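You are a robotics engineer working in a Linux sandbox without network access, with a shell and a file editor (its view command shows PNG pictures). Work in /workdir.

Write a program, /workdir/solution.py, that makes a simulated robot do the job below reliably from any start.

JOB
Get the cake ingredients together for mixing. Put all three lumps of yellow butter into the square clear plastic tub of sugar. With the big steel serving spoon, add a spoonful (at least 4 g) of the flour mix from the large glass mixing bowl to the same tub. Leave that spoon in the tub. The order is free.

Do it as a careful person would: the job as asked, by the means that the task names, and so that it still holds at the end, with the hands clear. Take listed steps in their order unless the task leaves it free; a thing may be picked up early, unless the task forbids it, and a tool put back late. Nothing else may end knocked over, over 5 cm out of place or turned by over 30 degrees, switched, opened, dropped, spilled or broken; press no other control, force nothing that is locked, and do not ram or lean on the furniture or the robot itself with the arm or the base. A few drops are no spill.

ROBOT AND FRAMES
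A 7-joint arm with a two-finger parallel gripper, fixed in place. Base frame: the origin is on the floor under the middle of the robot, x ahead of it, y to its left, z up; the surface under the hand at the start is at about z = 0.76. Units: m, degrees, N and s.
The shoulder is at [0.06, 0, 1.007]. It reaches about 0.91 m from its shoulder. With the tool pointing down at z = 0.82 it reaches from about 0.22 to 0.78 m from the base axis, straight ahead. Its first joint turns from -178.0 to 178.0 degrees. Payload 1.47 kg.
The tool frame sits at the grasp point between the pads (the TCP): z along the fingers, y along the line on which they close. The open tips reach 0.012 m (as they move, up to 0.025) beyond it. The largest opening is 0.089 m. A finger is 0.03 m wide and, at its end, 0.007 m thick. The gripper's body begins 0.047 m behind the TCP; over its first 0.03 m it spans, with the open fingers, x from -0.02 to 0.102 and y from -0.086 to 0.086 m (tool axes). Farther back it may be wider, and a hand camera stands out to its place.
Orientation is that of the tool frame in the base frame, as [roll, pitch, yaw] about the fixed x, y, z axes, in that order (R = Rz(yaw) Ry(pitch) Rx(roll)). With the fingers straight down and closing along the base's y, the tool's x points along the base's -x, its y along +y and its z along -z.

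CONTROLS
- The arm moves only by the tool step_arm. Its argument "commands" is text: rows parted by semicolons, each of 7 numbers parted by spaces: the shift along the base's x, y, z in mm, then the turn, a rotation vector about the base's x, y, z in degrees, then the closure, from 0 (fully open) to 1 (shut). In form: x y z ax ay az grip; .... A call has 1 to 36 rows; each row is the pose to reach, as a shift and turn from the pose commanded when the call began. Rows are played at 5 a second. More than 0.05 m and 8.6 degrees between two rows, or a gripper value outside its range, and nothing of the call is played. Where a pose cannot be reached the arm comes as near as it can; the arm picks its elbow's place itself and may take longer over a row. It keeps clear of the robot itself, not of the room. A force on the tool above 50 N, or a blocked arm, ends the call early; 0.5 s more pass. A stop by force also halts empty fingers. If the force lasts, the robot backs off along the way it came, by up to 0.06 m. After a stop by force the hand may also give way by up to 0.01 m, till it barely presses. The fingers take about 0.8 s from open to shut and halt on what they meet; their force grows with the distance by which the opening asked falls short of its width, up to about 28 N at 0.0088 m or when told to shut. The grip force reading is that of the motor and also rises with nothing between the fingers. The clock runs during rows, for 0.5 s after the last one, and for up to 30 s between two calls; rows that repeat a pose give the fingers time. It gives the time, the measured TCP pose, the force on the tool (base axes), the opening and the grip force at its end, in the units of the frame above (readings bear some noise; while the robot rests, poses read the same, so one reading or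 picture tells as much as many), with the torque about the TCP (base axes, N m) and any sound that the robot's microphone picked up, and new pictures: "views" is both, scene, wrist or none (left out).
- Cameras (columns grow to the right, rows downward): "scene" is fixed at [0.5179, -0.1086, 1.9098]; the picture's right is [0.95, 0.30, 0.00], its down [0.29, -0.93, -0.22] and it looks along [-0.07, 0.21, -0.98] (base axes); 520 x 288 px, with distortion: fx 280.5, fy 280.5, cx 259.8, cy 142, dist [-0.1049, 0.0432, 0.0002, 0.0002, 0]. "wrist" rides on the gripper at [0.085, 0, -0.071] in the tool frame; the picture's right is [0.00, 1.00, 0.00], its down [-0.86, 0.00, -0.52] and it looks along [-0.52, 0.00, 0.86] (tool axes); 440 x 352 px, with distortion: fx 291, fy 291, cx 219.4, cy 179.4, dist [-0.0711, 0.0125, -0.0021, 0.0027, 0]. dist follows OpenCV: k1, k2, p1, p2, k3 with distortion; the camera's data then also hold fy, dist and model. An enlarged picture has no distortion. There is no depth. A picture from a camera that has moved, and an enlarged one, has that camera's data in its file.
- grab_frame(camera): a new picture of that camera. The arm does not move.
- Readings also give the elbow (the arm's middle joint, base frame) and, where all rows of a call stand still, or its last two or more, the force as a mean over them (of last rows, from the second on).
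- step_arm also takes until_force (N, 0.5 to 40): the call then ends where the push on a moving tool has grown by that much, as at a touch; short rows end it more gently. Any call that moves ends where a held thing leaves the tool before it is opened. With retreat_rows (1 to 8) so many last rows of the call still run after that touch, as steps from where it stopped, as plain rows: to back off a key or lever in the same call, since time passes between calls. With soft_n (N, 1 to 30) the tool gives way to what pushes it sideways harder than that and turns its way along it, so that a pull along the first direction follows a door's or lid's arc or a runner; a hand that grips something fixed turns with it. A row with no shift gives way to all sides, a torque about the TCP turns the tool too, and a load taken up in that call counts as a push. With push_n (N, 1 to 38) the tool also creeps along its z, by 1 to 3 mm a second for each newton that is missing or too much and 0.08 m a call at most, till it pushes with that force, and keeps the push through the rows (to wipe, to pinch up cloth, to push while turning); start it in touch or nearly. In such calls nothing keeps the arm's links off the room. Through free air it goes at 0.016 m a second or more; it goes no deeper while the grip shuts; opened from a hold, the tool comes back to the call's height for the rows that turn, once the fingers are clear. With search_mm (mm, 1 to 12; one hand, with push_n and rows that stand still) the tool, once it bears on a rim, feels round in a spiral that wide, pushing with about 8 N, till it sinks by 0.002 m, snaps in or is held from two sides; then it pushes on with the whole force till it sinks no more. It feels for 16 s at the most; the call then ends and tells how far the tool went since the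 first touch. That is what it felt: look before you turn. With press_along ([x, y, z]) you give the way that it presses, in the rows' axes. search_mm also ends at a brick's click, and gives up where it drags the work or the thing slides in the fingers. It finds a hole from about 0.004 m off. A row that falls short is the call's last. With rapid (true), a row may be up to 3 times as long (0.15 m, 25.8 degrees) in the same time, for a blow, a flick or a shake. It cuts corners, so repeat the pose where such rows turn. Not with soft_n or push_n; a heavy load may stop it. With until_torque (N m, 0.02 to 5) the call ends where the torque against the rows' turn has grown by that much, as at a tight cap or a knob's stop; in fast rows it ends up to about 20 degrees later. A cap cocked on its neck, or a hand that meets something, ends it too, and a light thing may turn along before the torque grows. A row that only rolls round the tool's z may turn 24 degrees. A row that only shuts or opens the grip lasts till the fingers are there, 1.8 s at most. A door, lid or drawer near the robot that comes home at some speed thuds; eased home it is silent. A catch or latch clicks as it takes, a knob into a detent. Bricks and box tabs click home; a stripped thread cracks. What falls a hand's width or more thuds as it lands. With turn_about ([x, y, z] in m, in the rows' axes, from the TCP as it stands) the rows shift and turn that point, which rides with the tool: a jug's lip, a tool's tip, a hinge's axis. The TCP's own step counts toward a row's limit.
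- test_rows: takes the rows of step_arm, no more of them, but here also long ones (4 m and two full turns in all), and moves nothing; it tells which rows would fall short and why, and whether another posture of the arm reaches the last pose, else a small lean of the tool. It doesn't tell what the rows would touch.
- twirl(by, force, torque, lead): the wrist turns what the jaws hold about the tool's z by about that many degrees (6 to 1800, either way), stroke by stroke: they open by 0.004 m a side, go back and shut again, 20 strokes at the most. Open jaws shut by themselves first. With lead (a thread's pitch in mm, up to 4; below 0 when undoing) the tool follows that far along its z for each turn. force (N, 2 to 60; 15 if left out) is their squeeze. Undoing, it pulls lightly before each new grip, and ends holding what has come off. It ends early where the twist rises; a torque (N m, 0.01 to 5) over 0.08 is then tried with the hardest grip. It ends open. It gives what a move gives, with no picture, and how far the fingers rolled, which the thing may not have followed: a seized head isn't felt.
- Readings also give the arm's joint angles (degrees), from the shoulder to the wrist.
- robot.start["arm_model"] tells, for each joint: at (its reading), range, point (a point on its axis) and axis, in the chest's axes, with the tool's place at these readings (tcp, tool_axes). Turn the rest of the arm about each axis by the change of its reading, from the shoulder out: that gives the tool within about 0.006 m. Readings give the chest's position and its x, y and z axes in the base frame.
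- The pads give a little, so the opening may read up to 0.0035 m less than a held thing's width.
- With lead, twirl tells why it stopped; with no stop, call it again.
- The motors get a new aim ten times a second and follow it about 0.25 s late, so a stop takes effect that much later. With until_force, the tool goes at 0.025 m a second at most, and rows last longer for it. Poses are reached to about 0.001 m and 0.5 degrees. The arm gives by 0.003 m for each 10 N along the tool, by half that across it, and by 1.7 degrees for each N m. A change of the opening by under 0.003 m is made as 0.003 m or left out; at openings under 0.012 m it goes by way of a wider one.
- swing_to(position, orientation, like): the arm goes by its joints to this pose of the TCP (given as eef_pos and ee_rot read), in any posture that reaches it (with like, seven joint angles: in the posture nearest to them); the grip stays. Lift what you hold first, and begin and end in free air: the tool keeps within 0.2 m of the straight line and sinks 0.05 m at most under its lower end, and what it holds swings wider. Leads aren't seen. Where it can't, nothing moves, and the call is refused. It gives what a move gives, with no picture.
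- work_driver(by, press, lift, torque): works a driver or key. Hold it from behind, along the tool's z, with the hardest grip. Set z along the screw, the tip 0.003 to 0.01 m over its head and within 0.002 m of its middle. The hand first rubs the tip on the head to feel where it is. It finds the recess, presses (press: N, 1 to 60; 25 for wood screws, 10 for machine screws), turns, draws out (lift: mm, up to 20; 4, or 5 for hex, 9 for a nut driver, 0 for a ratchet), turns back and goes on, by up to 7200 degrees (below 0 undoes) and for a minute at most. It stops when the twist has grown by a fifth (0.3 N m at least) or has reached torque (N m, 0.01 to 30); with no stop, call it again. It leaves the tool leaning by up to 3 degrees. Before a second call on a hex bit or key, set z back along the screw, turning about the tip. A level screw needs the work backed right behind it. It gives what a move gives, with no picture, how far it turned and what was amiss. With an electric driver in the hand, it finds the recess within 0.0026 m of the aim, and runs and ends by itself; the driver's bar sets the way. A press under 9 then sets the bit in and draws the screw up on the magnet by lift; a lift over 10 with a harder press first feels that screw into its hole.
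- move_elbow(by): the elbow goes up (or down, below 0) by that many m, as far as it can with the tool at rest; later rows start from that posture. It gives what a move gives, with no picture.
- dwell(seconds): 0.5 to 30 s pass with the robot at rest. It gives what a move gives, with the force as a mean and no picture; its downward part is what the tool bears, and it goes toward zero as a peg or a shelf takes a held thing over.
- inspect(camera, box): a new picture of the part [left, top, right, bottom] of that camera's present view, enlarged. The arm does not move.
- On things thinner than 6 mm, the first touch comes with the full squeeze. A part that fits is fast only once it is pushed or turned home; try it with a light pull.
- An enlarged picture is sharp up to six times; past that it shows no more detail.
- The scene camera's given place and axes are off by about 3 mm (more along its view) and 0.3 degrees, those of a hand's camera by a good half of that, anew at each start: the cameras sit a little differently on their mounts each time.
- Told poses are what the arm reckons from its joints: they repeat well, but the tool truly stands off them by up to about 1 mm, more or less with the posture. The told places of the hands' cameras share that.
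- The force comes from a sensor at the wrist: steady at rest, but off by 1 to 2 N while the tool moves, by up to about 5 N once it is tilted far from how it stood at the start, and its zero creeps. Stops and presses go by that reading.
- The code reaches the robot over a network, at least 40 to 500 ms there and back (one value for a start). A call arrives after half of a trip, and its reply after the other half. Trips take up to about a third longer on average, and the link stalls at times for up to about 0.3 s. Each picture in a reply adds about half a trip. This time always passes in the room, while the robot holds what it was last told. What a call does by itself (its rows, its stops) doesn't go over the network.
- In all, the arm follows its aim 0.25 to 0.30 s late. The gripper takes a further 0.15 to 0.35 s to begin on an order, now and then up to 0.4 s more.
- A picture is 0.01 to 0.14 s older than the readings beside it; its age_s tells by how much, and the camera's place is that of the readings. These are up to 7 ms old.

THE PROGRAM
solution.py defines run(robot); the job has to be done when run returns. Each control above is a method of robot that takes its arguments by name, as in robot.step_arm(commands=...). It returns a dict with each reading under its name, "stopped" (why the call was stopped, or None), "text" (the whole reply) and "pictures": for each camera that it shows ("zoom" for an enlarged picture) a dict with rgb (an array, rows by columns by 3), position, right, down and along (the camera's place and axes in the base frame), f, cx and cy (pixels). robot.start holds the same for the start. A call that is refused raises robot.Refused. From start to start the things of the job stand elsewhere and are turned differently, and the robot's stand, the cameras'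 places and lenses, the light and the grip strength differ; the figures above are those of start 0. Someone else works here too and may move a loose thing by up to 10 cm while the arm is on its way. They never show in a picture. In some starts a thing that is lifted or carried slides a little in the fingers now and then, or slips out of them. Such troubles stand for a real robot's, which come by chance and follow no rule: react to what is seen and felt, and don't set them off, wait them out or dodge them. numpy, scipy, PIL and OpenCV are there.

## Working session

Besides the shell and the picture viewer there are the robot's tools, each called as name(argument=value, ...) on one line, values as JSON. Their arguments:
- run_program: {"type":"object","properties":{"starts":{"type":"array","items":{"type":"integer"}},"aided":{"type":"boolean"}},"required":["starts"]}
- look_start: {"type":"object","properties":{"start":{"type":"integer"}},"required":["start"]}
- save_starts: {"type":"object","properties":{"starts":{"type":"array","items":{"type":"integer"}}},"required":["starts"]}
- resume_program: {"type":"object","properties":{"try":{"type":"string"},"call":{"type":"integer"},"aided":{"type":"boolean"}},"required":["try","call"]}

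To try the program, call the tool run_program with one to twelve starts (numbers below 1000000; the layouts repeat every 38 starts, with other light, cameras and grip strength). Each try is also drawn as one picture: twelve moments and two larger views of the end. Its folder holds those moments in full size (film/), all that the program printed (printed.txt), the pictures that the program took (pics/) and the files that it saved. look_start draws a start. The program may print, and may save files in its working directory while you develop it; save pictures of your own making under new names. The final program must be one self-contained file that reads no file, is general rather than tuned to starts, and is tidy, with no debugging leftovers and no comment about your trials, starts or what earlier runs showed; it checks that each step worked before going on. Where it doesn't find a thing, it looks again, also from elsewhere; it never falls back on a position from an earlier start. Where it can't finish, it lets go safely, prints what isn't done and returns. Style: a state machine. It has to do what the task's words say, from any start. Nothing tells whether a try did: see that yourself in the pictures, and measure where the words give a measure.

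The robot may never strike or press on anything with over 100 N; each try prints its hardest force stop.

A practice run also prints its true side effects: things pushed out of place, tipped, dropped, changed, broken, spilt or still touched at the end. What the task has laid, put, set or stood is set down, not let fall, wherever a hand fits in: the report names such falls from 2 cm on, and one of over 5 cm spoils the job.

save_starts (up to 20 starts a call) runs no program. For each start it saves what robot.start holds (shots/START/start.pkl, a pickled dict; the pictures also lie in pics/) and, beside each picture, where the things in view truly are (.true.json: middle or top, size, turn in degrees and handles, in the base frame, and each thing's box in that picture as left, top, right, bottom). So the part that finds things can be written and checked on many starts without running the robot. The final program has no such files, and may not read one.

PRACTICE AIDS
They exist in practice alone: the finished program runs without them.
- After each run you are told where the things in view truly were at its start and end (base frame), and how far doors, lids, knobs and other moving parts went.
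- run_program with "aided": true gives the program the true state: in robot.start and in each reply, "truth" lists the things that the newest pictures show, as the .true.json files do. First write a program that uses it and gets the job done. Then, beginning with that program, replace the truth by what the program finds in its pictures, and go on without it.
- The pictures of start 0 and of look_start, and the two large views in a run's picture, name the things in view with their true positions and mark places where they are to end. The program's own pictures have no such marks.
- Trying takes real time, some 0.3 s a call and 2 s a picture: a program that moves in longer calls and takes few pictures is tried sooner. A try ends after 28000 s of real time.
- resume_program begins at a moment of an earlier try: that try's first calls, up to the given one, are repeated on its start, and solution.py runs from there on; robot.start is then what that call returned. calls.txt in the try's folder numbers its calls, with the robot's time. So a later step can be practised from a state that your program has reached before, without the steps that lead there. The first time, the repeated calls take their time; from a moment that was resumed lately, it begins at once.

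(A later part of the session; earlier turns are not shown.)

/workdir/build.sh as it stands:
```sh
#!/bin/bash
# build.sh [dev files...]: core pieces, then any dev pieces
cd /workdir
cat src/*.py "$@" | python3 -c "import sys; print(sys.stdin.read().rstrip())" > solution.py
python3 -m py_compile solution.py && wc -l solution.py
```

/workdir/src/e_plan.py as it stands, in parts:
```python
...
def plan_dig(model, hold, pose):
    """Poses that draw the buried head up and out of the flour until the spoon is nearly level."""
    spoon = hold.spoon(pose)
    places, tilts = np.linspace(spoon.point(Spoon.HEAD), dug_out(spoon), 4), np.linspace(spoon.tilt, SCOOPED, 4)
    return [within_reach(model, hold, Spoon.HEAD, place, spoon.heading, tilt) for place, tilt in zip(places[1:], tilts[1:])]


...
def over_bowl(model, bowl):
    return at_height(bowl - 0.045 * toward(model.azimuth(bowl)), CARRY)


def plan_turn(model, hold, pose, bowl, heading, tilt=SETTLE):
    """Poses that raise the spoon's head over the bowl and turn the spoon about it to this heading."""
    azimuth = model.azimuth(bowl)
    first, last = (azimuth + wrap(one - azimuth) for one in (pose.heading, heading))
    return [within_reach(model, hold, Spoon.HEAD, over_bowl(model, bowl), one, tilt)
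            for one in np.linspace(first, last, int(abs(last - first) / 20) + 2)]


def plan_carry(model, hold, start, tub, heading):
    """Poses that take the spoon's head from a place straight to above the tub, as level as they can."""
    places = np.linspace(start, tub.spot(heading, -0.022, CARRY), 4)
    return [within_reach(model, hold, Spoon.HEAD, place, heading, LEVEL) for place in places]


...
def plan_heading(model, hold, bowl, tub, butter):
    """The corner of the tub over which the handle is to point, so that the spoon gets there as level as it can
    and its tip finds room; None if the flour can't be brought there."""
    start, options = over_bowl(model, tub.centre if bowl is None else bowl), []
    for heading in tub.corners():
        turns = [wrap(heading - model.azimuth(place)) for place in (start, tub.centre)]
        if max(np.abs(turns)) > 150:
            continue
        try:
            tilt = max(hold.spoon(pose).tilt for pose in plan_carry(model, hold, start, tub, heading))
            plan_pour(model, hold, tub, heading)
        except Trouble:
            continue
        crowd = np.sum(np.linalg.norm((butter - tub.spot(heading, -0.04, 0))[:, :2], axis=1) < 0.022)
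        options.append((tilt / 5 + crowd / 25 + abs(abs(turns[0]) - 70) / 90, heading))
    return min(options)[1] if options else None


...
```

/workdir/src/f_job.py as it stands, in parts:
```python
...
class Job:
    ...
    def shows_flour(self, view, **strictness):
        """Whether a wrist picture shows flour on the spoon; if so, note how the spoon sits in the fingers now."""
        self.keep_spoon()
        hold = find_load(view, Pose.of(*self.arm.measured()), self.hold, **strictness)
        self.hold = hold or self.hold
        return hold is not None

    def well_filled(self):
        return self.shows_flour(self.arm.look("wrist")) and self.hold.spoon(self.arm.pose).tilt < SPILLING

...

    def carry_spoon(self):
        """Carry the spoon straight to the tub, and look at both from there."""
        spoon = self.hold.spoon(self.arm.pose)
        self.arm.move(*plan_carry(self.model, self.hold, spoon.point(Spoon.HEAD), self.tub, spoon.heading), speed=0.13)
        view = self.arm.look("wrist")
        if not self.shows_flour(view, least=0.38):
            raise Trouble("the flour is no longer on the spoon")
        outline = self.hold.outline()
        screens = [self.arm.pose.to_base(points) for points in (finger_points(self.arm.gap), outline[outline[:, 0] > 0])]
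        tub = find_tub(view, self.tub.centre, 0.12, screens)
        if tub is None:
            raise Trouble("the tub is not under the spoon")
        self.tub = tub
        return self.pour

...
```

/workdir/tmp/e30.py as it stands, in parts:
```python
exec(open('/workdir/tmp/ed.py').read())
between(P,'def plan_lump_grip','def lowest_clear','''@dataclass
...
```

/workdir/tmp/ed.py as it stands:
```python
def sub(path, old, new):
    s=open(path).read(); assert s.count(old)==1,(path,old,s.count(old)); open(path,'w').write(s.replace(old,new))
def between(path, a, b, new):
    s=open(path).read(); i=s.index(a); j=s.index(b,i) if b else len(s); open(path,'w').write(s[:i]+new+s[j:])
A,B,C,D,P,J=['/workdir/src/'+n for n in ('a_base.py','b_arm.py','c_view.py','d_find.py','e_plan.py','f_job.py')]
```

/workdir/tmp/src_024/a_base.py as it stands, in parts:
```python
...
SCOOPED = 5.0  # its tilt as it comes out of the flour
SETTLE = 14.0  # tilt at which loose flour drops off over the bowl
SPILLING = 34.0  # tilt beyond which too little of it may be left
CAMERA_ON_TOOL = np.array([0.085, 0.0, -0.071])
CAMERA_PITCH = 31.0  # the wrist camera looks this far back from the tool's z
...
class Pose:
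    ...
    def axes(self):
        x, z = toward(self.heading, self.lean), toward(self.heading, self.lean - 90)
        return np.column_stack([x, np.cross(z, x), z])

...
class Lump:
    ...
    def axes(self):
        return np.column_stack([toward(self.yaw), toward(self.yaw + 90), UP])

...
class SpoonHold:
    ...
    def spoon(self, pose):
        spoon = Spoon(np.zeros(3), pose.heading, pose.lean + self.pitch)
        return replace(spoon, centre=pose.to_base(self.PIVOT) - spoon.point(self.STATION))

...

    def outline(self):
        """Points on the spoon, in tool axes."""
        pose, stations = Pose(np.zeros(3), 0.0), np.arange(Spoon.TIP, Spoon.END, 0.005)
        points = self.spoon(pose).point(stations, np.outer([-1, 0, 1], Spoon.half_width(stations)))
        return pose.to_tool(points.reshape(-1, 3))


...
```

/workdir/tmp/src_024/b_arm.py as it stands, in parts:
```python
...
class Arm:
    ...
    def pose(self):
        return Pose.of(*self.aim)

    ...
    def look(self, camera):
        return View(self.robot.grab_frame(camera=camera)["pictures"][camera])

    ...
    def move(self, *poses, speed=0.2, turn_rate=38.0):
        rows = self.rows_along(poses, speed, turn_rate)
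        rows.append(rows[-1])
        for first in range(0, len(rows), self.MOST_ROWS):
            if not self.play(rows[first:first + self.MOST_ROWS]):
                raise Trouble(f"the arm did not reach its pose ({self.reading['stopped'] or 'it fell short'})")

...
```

run_program(starts=[107,31,69,34,72,37,0,1,2,3,4,103], aided=true)

```text
start 107: the program ran to its end; ended at 46 s after 17 calls; force stops 0; side effects: spilled 16 ml or g; spoon is still touched; something was spilt; picture: runs/027_start107/film.png
truly, at the start (base frame, m): butter piece middle [0.123, 0.603, 0.784], turned 51.0 degrees; clear plastic tub middle [0.345, 0.61, 0.831], turned -29.0 degrees; butter piece middle [0.016, 0.876, 0.789], turned -89.0 degrees; butter piece middle [0.076, 0.556, 0.782], turned -152.0 degrees; steel serving spoon middle [0.539, 0.525, 0.833], turned -128.0 degrees; large glass mixing bowl middle [0.51, 0.486, 0.813], turned -45.0 degrees
truly, at the end (base frame, m): butter piece middle [0.123, 0.603, 0.784], turned 51.0 degrees; clear plastic tub middle [0.345, 0.61, 0.831], turned -29.0 degrees; butter piece middle [0.016, 0.876, 0.789], turned -89.0 degrees; butter piece middle [0.076, 0.556, 0.782], turned -152.0 degrees; steel serving spoon middle [0.335, 0.67, 0.984], turned -74.0 degrees; large glass mixing bowl middle [0.51, 0.486, 0.813], turned -45.0 degrees; salt mill plunger middle [0.259, 0.826, 0.878], slid to -0.0 (shut 0.0, open 0.016); strawberry middle [0.364, 0.803, 0.781], turned 53.0 degrees; steel salt mill middle [0.259, 0.826, 0.812], turned -45.0 degrees; strawberry middle [0.402, 0.795, 0.78], turned -89.0 degrees; strawberry middle [0.426, 0.8, 0.788], turned -123.0 degrees; baking powder lid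 middle [0.56, 0.634, 0.857], turned -60.0 degrees; strawberry middle [0.365, 0.829, 0.784], turned 116.0 degrees; strawberry middle [0.399, 0.823, 0.784], turned -17.0 degrees; strawberry middle [0.39, 0.85, 0.804], turned 89.0 degrees; strawberry middle [0.357, 0.854, 0.797], turned 5.0 degrees
truly, parts that move: salt mill plunger slides from 0 (shut) to 16 (open) mm: -0 at the start, -0 to -0 on the way, -0 at the end
SETTLE 24
tilt 15.500000000000007
Not done. Not known to be in the tub: a spoonful of flour, the spoon.

start 31: the program ran to its end; ended at 40 s after 15 calls; force stops 0; side effects: spilled 12 ml or g; spoon is still touched; something was spilt; picture: runs/027_start31/film.png
truly, at the start (base frame, m): butter piece middle [0.123, 0.603, 0.784], turned 51.0 degrees; clear plastic tub middle [0.345, 0.61, 0.831], turned -29.0 degrees; butter piece middle [0.016, 0.876, 0.789], turned -89.0 degrees; butter piece middle [0.076, 0.556, 0.782], turned -152.0 degrees; steel serving spoon middle [0.539, 0.525, 0.833], turned -128.0 degrees; large glass mixing bowl middle [0.51, 0.486, 0.813], turned -45.0 degrees
truly, at the end (base frame, m): butter piece middle [0.123, 0.603, 0.784], turned 51.0 degrees; clear plastic tub middle [0.345, 0.61, 0.831], turned -29.0 degrees; butter piece middle [0.016, 0.876, 0.789], turned -89.0 degrees; butter piece middle [0.076, 0.556, 0.782], turned -152.0 degrees; steel serving spoon middle [0.334, 0.671, 0.994], turned -74.0 degrees; large glass mixing bowl middle [0.51, 0.486, 0.813], turned -45.0 degrees; salt mill plunger middle [0.259, 0.826, 0.878], slid to -0.0 (shut 0.0, open 0.016); steel salt mill middle [0.259, 0.826, 0.812], turned -45.0 degrees; strawberry middle [0.364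, 0.803, 0.781], turned 53.0 degrees; strawberry middle [0.402, 0.795, 0.78], turned -89.0 degrees; baking powder lid middle [0.56, 0.634, 0.857], turned -60.0 degrees; strawberry middle [0.426, 0.8, 0.788], turned -123.0 degrees; strawberry middle [0.365, 0.829, 0.784], turned 116.0 degrees; strawberry middle [0.399, 0.823, 0.784], turned -17.0 degrees; strawberry middle [0.39, 0.85, 0.804], turned 89.0 degrees; strawberry middle [0.357, 0.854, 0.797], turned 5.0 degrees
truly, parts that move: salt mill plunger slides from 0 (shut) to 16 (open) mm: -0 at the start, -0 to -0 on the way, -0 at the end
SETTLE 30
tilt 23.500000000000004
Not done. Not known to be in the tub: a spoonful of flour, the spoon.

start 69: the program ran to its end; ended at 38 s after 17 calls; force stops 0; side effects: spilled 8 ml or g; spoon is still touched; something was spilt; picture: runs/027_start69/film.png
truly, at the start (base frame, m): butter piece middle [0.123, 0.603, 0.784], turned 51.0 degrees; clear plastic tub middle [0.345, 0.61, 0.831], turned -29.0 degrees; butter piece middle [0.016, 0.876, 0.789], turned -89.0 degrees; butter piece middle [0.076, 0.556, 0.782], turned -152.0 degrees; steel serving spoon middle [0.539, 0.525, 0.833], turned -128.0 degrees; large glass mixing bowl middle [0.51, 0.486, 0.813], turned -45.0 degrees
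truly, at the end (base frame, m): butter piece middle [0.123, 0.603, 0.784], turned 51.0 degrees; clear plastic tub middle [0.345, 0.61, 0.831], turned -29.0 degrees; butter piece middle [0.016, 0.876, 0.789], turned -89.0 degrees; butter piece middle [0.076, 0.556, 0.782], turned -152.0 degrees; steel serving spoon middle [0.321, 0.667, 0.975], turned -74.0 degrees; large glass mixing bowl middle [0.51, 0.486, 0.813], turned -45.0 degrees; salt mill plunger middle [0.259, 0.826, 0.878], slid to -0.0 (shut 0.0, open 0.016); steel salt mill middle [0.259, 0.826, 0.812], turned -45.0 degrees; strawberry middle [0.364, 0.803, 0.781], turned 53.0 degrees; strawberry middle [0.402, 0.795, 0.78], turned -89.0 degrees; strawberry middle [0.426, 0.8, 0.788], turned -123.0 degrees; strawberry middle [0.365, 0.829, 0.784], turned 116.0 degrees; strawberry middle [0.399, 0.823, 0.784], turned -17.0 degrees; strawberry middle [0.336, 0.838, 0.781], turned 78.0 degrees; strawberry middle [0.357, 0.854, 0.797], turned 5.0 degrees; strawberry middle [0.39, 0.85, 0.804], turned 89.0 degrees
truly, parts that move: salt mill plunger slides from 0 (shut) to 16 (open) mm: -0 at the start, -0 to -0 on the way, -0 at the end
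SETTLE 30
tilt 10.999999999999998
Not done. Not known to be in the tub: a spoonful of flour, the spoon.

start 34: the program ran to its end; ended at 37 s after 17 calls; force stops 0; side effects: spilled 8 ml or g; spoon is still touched; something was spilt; picture: runs/027_start34/film.png
truly, at the start (base frame, m): butter piece middle [0.598, 0.402, 0.784], turned -29.0 degrees; clear plastic tub middle [0.678, 0.144, 0.831], turned 112.0 degrees; butter piece middle [0.602, 0.478, 0.789], turned 23.0 degrees; butter piece middle [0.596, 0.299, 0.782], turned 64.0 degrees; steel serving spoon middle [0.752, -0.06, 0.833], turned -173.0 degrees; large glass mixing bowl middle [0.704, -0.067, 0.813], turned -90.0 degrees
truly, at the end (base frame, m): butter piece middle [0.598, 0.402, 0.784], turned -29.0 degrees; clear plastic tub middle [0.678, 0.144, 0.831], turned 112.0 degrees; butter piece middle [0.602, 0.478, 0.789], turned 23.0 degrees; butter piece middle [0.596, 0.299, 0.782], turned 64.0 degrees; steel serving spoon middle [0.706, 0.2, 0.978], turned -113.0 degrees; large glass mixing bowl middle [0.704, -0.067, 0.813], turned -90.0 degrees; salt mill plunger middle [0.768, 0.351, 0.878], slid to -0.0 (shut 0.0, open 0.016); steel salt mill middle [0.768, 0.351, 0.812], turned -90.0 degrees; strawberry middle [0.826, 0.26, 0.781], turned 8.0 degrees; strawberry middle [0.847, 0.228, 0.78], turned -134.0 degrees; strawberry middle [0.867, 0.214, 0.788], turned -168.0 degrees; strawberry middle [0.844, 0.278, 0.784], turned 71.0 degrees; strawberry middle [0.864, 0.249, 0.784], turned -62.0 degrees; strawberry middle [0.83, 0.304, 0.781], turned 33.0 degrees; strawberry middle [0.856, 0.301, 0.797], turned -40.0 degrees; strawberry middle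 [0.877, 0.275, 0.804], turned 44.0 degrees
truly, parts that move: salt mill plunger slides from 0 (shut) to 16 (open) mm: -0 at the start, -0 to -0 on the way, -0 at the end
SETTLE 30
tilt 10.999999999999996
Not done. Not known to be in the tub: a spoonful of flour, the spoon.

start 72: the program ran to its end; ended at 35 s after 17 calls; force stops 0; side effects: spilled 15 ml or g; spoon is still touched; something was spilt; picture: runs/027_start72/film.png
truly, at the start (base frame, m): butter piece middle [0.598, 0.402, 0.784], turned -29.0 degrees; clear plastic tub middle [0.678, 0.144, 0.831], turned 112.0 degrees; butter piece middle [0.602, 0.478, 0.789], turned 23.0 degrees; butter piece middle [0.596, 0.298, 0.782], turned 64.0 degrees; steel serving spoon middle [0.752, -0.06, 0.833], turned -173.0 degrees; large glass mixing bowl middle [0.704, -0.067, 0.813], turned -90.0 degrees
truly, at the end (base frame, m): butter piece middle [0.598, 0.402, 0.784], turned -29.0 degrees; clear plastic tub middle [0.678, 0.144, 0.831], turned 112.0 degrees; butter piece middle [0.602, 0.478, 0.789], turned 23.0 degrees; butter piece middle [0.596, 0.298, 0.782], turned 64.0 degrees; steel serving spoon middle [0.706, 0.195, 0.979], turned -113.0 degrees; large glass mixing bowl middle [0.704, -0.067, 0.813], turned -90.0 degrees; strawberry middle [0.826, 0.26, 0.781], turned 8.0 degrees; strawberry middle [0.847, 0.228, 0.78], turned -134.0 degrees; strawberry middle [0.867, 0.214, 0.788], turned -168.0 degrees; strawberry middle [0.864, 0.249, 0.784], turned -62.0 degrees; strawberry middle [0.877, 0.275, 0.804], turned 44.0 degrees; strawberry middle [0.898, 0.24, 0.804], turned -108.0 degrees; baking powder lid middle [0.844, 0.002, 0.857], turned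 -105.0 degrees; gold butter wrapper middle [0.848, 0.101, 0.788], turned -112.0 degrees; strawberry middle [0.888, 0.224, 0.78], turned 172.0 degrees; teal dish middle [0.876, 0.275, 0.781], turned -90.0 degrees
truly, parts that move: salt mill plunger slides from 0 (shut) to 16 (open) mm: -0 at the start, -0 to -0 on the way, -0 at the end
SETTLE 14
tilt 11.500000000000007
Not done. Not known to be in the tub: a spoonful of flour, the spoon.

start 37: the program ran to its end; ended at 41 s after 16 calls; force stops 0; side effects: spilled 15 ml or g; spoon is still touched; something was spilt; picture: runs/027_start37/film.png
truly, at the start (base frame, m): butter piece middle [0.435, -0.626, 0.784], turned 59.0 degrees; clear plastic tub middle [0.219, -0.635, 0.831], turned 170.0 degrees; butter piece middle [0.634, -0.611, 0.789], turned 170.0 degrees; butter piece middle [0.367, -0.638, 0.782], turned 93.0 degrees; steel serving spoon middle [-0.01, -0.702, 0.833], turned 97.0 degrees; large glass mixing bowl middle [-0.017, -0.654, 0.813], turned 180.0 degrees
truly, at the end (base frame, m): butter piece middle [0.435, -0.626, 0.784], turned 59.0 degrees; clear plastic tub middle [0.219, -0.635, 0.831], turned 170.0 degrees; butter piece middle [0.634, -0.611, 0.789], turned 170.0 degrees; butter piece middle [0.367, -0.638, 0.782], turned 93.0 degrees; steel serving spoon middle [0.173, -0.667, 0.967], turned 35.0 degrees; large glass mixing bowl middle [-0.017, -0.654, 0.813], turned 180.0 degrees; baking powder lid middle [0.051, -0.794, 0.857], turned 165.0 degrees; gold butter wrapper middle [0.151, -0.798, 0.788], turned 158.0 degrees; white baking powder tub middle [0.051, -0.794, 0.81], turned 165.0 degrees; salt mill plunger middle [0.4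, -0.718, 0.878], slid to -0.0 (shut 0.0, open 0.016); strawberry middle [0.264, -0.817, 0.788], turned 102.0 degrees; strawberry middle [0.277, -0.797, 0.78], turned 136.0 degrees; strawberry middle [0.31, -0.776, 0.781], turned -82.0 degrees; strawberry middle [0.299, -0.814, 0.784], turned -152.0 degrees; strawberry middle [0.29, -0.848, 0.804], turned 162.0 degrees; strawberry middle [0.328, -0.794, 0.784], turned -19.0 degrees
truly, parts that move: salt mill plunger slides from 0 (shut) to 16 (open) mm: -0 at the start, -0 to -0 on the way, -0 at the end
SETTLE 14
tilt 5.5
Not done. Not known to be in the tub: a spoonful of flour, the spoon.

start 0: the program ran to its end; ended at 41 s after 17 calls; force stops 0; side effects: spilled 14 ml or g; spoon is still touched; something was spilt; picture: runs/027_start0/film.png
truly, at the start (base frame, m): butter piece middle [0.321, 0.377, 0.784], turned 103.0 degrees; clear plastic tub middle [0.593, 0.16, 0.831], turned 107.0 degrees; butter piece middle [0.673, 0.537, 0.789], turned -97.0 degrees; butter piece middle [0.437, 0.208, 0.782], turned -145.0 degrees; steel serving spoon middle [0.702, -0.06, 0.833], turned -173.0 degrees; large glass mixing bowl middle [0.654, -0.067, 0.813], turned -90.0 degrees
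truly, at the end (base frame, m): butter piece middle [0.321, 0.377, 0.784], turned 103.0 degrees; clear plastic tub middle [0.593, 0.16, 0.831], turned 107.0 degrees; butter piece middle [0.673, 0.537, 0.789], turned -97.0 degrees; butter piece middle [0.437, 0.208, 0.782], turned -145.0 degrees; steel serving spoon middle [0.626, 0.209, 0.962], turned -118.0 degrees; large glass mixing bowl middle [0.654, -0.067, 0.813], turned -90.0 degrees; strawberry middle [0.776, 0.26, 0.781], turned 8.0 degrees; strawberry middle [0.797, 0.228, 0.78], turned -134.0 degrees; strawberry middle [0.794, 0.278, 0.784], turned 71.0 degrees; strawberry middle [0.78, 0.304, 0.781], turned 33.0 degrees; strawberry middle [0.817, 0.214, 0.788], turned -168.0 degrees; strawberry middle [0.814, 0.249, 0.784], turned -62.0 degrees; strawberry middle [0.806, 0.301, 0.797], turned -40.0 degrees; strawberry middle [0.827, 0.275, 0.804], turned 44.0 degrees; strawberry middle [0.848, 0.24, 0.804], turned -108.0 degrees; gold butter wrapper middle [0.798, 0.101, 0.788], turned -112.0 degrees
truly, parts that move: salt mill plunger slides from 0 (shut) to 16 (open) mm: -0 at the start, -0 to -0 on the way, -0 at the end
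SETTLE 24
tilt 2.9999999999999964
Not done. Not known to be in the tub: a spoonful of flour, the spoon.

start 1: the program ran to its end; ended at 43 s after 17 calls; force stops 0; side effects: spilled 9 ml or g; spoon is still touched; something was spilt; picture: runs/027_start1/film.png
truly, at the start (base frame, m): butter piece middle [0.582, 0.056, 0.784], turned 80.0 degrees; clear plastic tub middle [0.564, 0.229, 0.831], turned 91.0 degrees; butter piece middle [0.426, 0.171, 0.789], turned 54.0 degrees; butter piece middle [0.507, 0.385, 0.782], turned 13.0 degrees; steel serving spoon middle [0.702, -0.11, 0.833], turned -173.0 degrees; large glass mixing bowl middle [0.654, -0.117, 0.813], turned -90.0 degrees
truly, at the end (base frame, m): butter piece middle [0.582, 0.056, 0.784], turned 80.0 degrees; clear plastic tub middle [0.564, 0.229, 0.831], turned 91.0 degrees; butter piece middle [0.426, 0.171, 0.789], turned 54.0 degrees; butter piece middle [0.507, 0.385, 0.782], turned 13.0 degrees; steel serving spoon middle [0.611, 0.272, 0.964], turned -134.0 degrees; large glass mixing bowl middle [0.654, -0.117, 0.813], turned -90.0 degrees; salt mill plunger middle [0.718, 0.3, 0.878], slid to -0.0 (shut 0.0, open 0.016); steel salt mill middle [0.718, 0.3, 0.812], turned -90.0 degrees; strawberry middle [0.78, 0.254, 0.781], turned 33.0 degrees; strawberry middle [0.776, 0.21, 0.781], turned 8.0 degrees; strawberry middle [0.807, 0.251, 0.797], turned -40.0 degrees; strawberry middle [0.794, 0.228, 0.784], turned 71.0 degrees; strawberry middle [0.806, 0.278, 0.78], turned -70.0 degrees; strawberry middle [0.827, 0.225, 0.804], turned 44.0 degrees; strawberry middle [0.797, 0.178, 0.78], turned -134.0 degrees; strawberry middle [0.814, 0.199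, 0.784], turned -62.0 degrees
truly, parts that move: salt mill plunger slides from 0 (shut) to 16 (open) mm: -0 at the start, -0 to -0 on the way, -0 at the end
SETTLE 24
tilt 1.9999999999999947
Not done. Not known to be in the tub: a spoonful of flour, the spoon.

start 2: the program ran to its end; ended at 38 s after 16 calls; force stops 0; side effects: spilled 19 ml or g; spoon is still touched; something was spilt; picture: runs/027_start2/film.png
truly, at the start (base frame, m): butter piece middle [0.562, 0.408, 0.784], turned 121.0 degrees; clear plastic tub middle [0.496, 0.191, 0.831], turned 58.0 degrees; butter piece middle [0.316, 0.279, 0.789], turned -64.0 degrees; butter piece middle [0.655, 0.262, 0.782], turned -24.0 degrees; steel serving spoon middle [0.702, -0.11, 0.833], turned -173.0 degrees; large glass mixing bowl middle [0.654, -0.117, 0.813], turned -90.0 degrees
truly, at the end (base frame, m): butter piece middle [0.562, 0.408, 0.784], turned 121.0 degrees; clear plastic tub middle [0.496, 0.191, 0.831], turned 58.0 degrees; butter piece middle [0.316, 0.279, 0.789], turned -64.0 degrees; butter piece middle [0.655, 0.262, 0.782], turned -24.0 degrees; steel serving spoon middle [0.503, 0.127, 0.963], turned 102.0 degrees; large glass mixing bowl middle [0.654, -0.117, 0.813], turned -90.0 degrees; salt mill plunger middle [0.718, 0.3, 0.878], slid to -0.0 (shut 0.0, open 0.016); steel salt mill middle [0.718, 0.3, 0.812], turned -90.0 degrees; strawberry middle [0.776, 0.21, 0.781], turned 8.0 degrees; strawberry middle [0.797, 0.178, 0.78], turned -134.0 degrees; baking powder lid middle [0.794, -0.048, 0.857], turned -105.0 degrees; strawberry middle [0.78, 0.254, 0.781], turned 33.0 degrees; strawberry middle [0.794, 0.228, 0.784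], turned 71.0 degrees; gold butter wrapper middle [0.798, 0.051, 0.788], turned -112.0 degrees; strawberry middle [0.817, 0.164, 0.788], turned -168.0 degrees; strawberry middle [0.814, 0.199, 0.784], turned -62.0 degrees
truly, parts that move: salt mill plunger slides from 0 (shut) to 16 (open) mm: -0 at the start, -0 to -0 on the way, -0 at the end
SETTLE 14
tilt 2.4999999999999947
Not done. Not known to be in the tub: a spoonful of flour, the spoon.

start 3: the program ran to its end; ended at 41 s after 16 calls; force stops 0; side effects: spilled 19 ml or g; spoon is still touched; something was spilt; picture: runs/027_start3/film.png
truly, at the start (base frame, m): butter piece middle [0.565, 0.407, 0.784], turned 69.0 degrees; clear plastic tub middle [0.555, 0.093, 0.831], turned 40.0 degrees; butter piece middle [0.49, 0.414, 0.789], turned 73.0 degrees; butter piece middle [0.621, 0.222, 0.782], turned -11.0 degrees; steel serving spoon middle [0.702, -0.11, 0.833], turned -173.0 degrees; large glass mixing bowl middle [0.654, -0.117, 0.813], turned -90.0 degrees
truly, at the end (base frame, m): butter piece middle [0.565, 0.407, 0.784], turned 69.0 degrees; clear plastic tub middle [0.555, 0.093, 0.831], turned 40.0 degrees; butter piece middle [0.49, 0.414, 0.789], turned 73.0 degrees; butter piece middle [0.621, 0.222, 0.782], turned -11.0 degrees; steel serving spoon middle [0.554, 0.027, 0.963], turned 85.0 degrees; large glass mixing bowl middle [0.654, -0.117, 0.813], turned -90.0 degrees; baking powder lid middle [0.794, -0.048, 0.857], turned -105.0 degrees; white baking powder tub middle [0.794, -0.048, 0.81], turned -105.0 degrees; gold butter wrapper middle [0.798, 0.051, 0.788], turned -112.0 degrees; salt mill plunger middle [0.718,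 0.3, 0.878], slid to -0.0 (shut 0.0, open 0.016); strawberry middle [0.776, 0.21, 0.781], turned 8.0 degrees; strawberry middle [0.797, 0.178, 0.78], turned -134.0 degrees; strawberry middle [0.817, 0.164, 0.788], turned -168.0 degrees; steel salt mill middle [0.718, 0.3, 0.812], turned -90.0 degrees; strawberry middle [0.814, 0.199, 0.784], turned -62.0 degrees; strawberry middle [0.794, 0.228, 0.784], turned 71.0 degrees
truly, parts that move: salt mill plunger slides from 0 (shut) to 16 (open) mm: -0 at the start, -0 to -0 on the way, -0 at the end
SETTLE 14
tilt 1.9999999999999956
Not done. Not known to be in the tub: a spoonful of flour, the spoon.

start 4: the program ran to its end; ended at 39 s after 17 calls; force stops 0; side effects: spilled 8 ml or g; spoon is still touched; something was spilt; picture: runs/027_start4/film.png
truly, at the start (base frame, m): butter piece middle [0.583, 0.294, 0.784], turned 139.0 degrees; clear plastic tub middle [0.472, 0.168, 0.831], turned 78.0 degrees; butter piece middle [0.505, 0.64, 0.789], turned 1.0 degrees; butter piece middle [0.629, 0.406, 0.782], turned -102.0 degrees; steel serving spoon middle [0.702, -0.06, 0.833], turned -173.0 degrees; large glass mixing bowl middle [0.654, -0.067, 0.813], turned -90.0 degrees
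truly, at the end (base frame, m): butter piece middle [0.583, 0.294, 0.784], turned 139.0 degrees; clear plastic tub middle [0.472, 0.168, 0.831], turned 78.0 degrees; butter piece middle [0.505, 0.64, 0.789], turned 1.0 degrees; butter piece middle [0.629, 0.406, 0.782], turned -102.0 degrees; steel serving spoon middle [0.504, 0.116, 0.962], turned 122.0 degrees; large glass mixing bowl middle [0.654, -0.067, 0.813], turned -90.0 degrees; salt mill plunger middle [0.718, 0.351, 0.878], slid to -0.0 (shut 0.0, open 0.016); baking powder lid middle [0.794, 0.002, 0.857], turned -105.0 degrees; white baking powder tub middle [0.794, 0.002, 0.81], turned -105.0 degrees; steel salt mill middle [0.718, 0.351, 0.812], turned -90.0 degrees; gold butter wrapper middle [0.798, 0.101, 0.788], turned -112.0 degrees; strawberry middle [0.776, 0.26, 0.781], turned 8.0 degrees; strawberry middle [0.797, 0.228, 0.78], turned -134.0 degrees; strawberry middle [0.817, 0.214, 0.788], turned -168.0 degrees; strawberry middle [0.794, 0.278, 0.784], turned 71.0 degrees; strawberry middle [0.78, 0.304, 0.781], turned 33.0 degrees
truly, parts that move: salt mill plunger slides from 0 (shut) to 16 (open) mm: -0 at the start, -0 to -0 on the way, -0 at the end
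SETTLE 36
tilt 1.500000000000002
Not done. Not known to be in the tub: a spoonful of flour, the spoon.

start 103: the program ran to its end; ended at 41 s after 17 calls; force stops 0; side effects: spilled 12 ml or g; spoon is still touched; something was spilt; picture: runs/027_start103/film.png
truly, at the start (base frame, m): butter piece middle [0.552, 0.388, 0.784], turned 87.0 degrees; clear plastic tub middle [0.427, 0.113, 0.831], turned 1.0 degrees; butter piece middle [0.515, 0.445, 0.789], turned 100.0 degrees; butter piece middle [0.429, 0.486, 0.782], turned -180.0 degrees; steel serving spoon middle [0.702, -0.06, 0.833], turned -173.0 degrees; large glass mixing bowl middle [0.654, -0.067, 0.813], turned -90.0 degrees; salt mill plunger middle [0.718, 0.35, 0.878], slid to -0.0 (shut 0.0, open 0.016); steel salt mill middle [0.718, 0.35, 0.812], turned -90.0 degrees
truly, at the end (base frame, m): butter piece middle [0.552, 0.388, 0.784], turned 87.0 degrees; clear plastic tub middle [0.427, 0.113, 0.831], turned 1.0 degrees; butter piece middle [0.515, 0.445, 0.789], turned 100.0 degrees; butter piece middle [0.429, 0.486, 0.782], turned -180.0 degrees; steel serving spoon middle [0.476, 0.165, 0.966], turned -134.0 degrees; large glass mixing bowl middle [0.654, -0.067, 0.813], turned -90.0 degrees; salt mill plunger middle [0.718, 0.35, 0.878], slid to -0.0 (shut 0.0, open 0.016); steel salt mill middle [0.718, 0.35, 0.812], turned -90.0 degrees; strawberry middle [0.776, 0.26, 0.781], turned 8.0 degrees; baking powder lid middle [0.794, 0.002, 0.857], turned -105.0 degrees; strawberry middle [0.797, 0.228, 0.78], turned -134.0 degrees; strawberry middle [0.78, 0.304, 0.781], turned 33.0 degrees; gold butter wrapper middle [0.798, 0.101, 0.788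], turned -112.0 degrees; strawberry middle [0.794, 0.278, 0.784], turned 71.0 degrees; strawberry middle [0.817, 0.214, 0.788], turned -168.0 degrees; strawberry middle [0.814, 0.249, 0.784], turned -62.0 degrees
truly, parts that move: salt mill plunger slides from 0 (shut) to 16 (open) mm: -0 at the start, -0 to -0 on the way, -0 at the end
SETTLE 24
tilt 1.9999999999999964
Not done. Not known to be in the tub: a spoonful of flour, the spoon.
```

```bash
cd /workdir; cat > tmp/e31.py <<'E'
exec(open('/workdir/tmp/ed.py').read())
sub(A,'SETTLE = 14.0  # tilt at which loose flour drops off over the bowl\nSPILLING = 34.0  # tilt beyond which too little of it may be left\n',
 'SETTLE = 22.0  # tilt at which loose flour drops off over the bowl\nSTEEP = 24.0  # tilt beyond which the rest is not safe over the table\nSPILLING = 40.0  # tilt beyond which too little of it may be left\n')
sub(P,'options.append((tilt / 5 + crowd / 25','options.append((tilt / 10 + (tilt / 12) ** 2 + crowd / 25')
between(J,'    def well_filled','    def carry_spoon','''    def well_filled(self, poses):
        """Whether there is flour on the spoon, and it has not been tilted too far in these poses."""
        return self.shows_flour(self.arm.look("wrist")) and self.hold.steepest(poses) < SPILLING

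    def scoop(self):
        """Draw the buried head up through the flour, so that it comes out heaped."""
        dig = plan_dig(self.model, self.hold, self.arm.pose)
        self.arm.move(*dig, speed=0.025, turn_rate=12)
        return self.level_spoon if self.well_filled(dig[-1:]) else self.refill

    def level_spoon(self):
        """Over the bowl, let loose flour drop off, turn the spoon the way that it will pour, and level it."""
        hold = self.hold
        heading = plan_heading(self.model, hold, self.bowl, self.tub, self.butter)
        if heading is None:
            return self.refill
        carry = plan_carry(self.model, hold, over_bowl(self.model, self.bowl), self.tub, heading)
        if hold.steepest(carry) > STEEP and self.refills < self.MOST_REFILLS - 1:
            return self.refill
        settle = np.clip(hold.steepest(carry) + 10, SETTLE, SPILLING - 6)
        turn = plan_turn(self.model, hold, self.arm.pose, self.bowl, heading, settle)
        self.arm.move(*turn, carry[0], speed=0.08, turn_rate=30)
        if not self.well_filled(turn):
            return self.refill
        return self.level_spoon if self.hold.pitch > hold.pitch + 4 else self.carry_spoon

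''')
sub(A,'''    def outline(self):
        """Points on the spoon, in tool axes."""''','''    def steepest(self, poses):
        """The greatest tilt that the spoon has in these poses."""
        return max(pose.lean for pose in poses) + self.pitch

    def outline(self):
        """Points on the spoon, in tool axes."""''')
sub(P,'tilt = max(hold.spoon(pose).tilt for pose in plan_carry(model, hold, start, tub, heading))','tilt = hold.steepest(plan_carry(model, hold, start, tub, heading))')
sub(J,'spoon.heading), speed=0.13)','spoon.heading), speed=0.1)')
E
python tmp/e31.py; ./build.sh devsrc/shim.py; python -c "import solution"; rm -rf tmp/src_028; cp -r src tmp/src_028
```

```text
1533 solution.py
```

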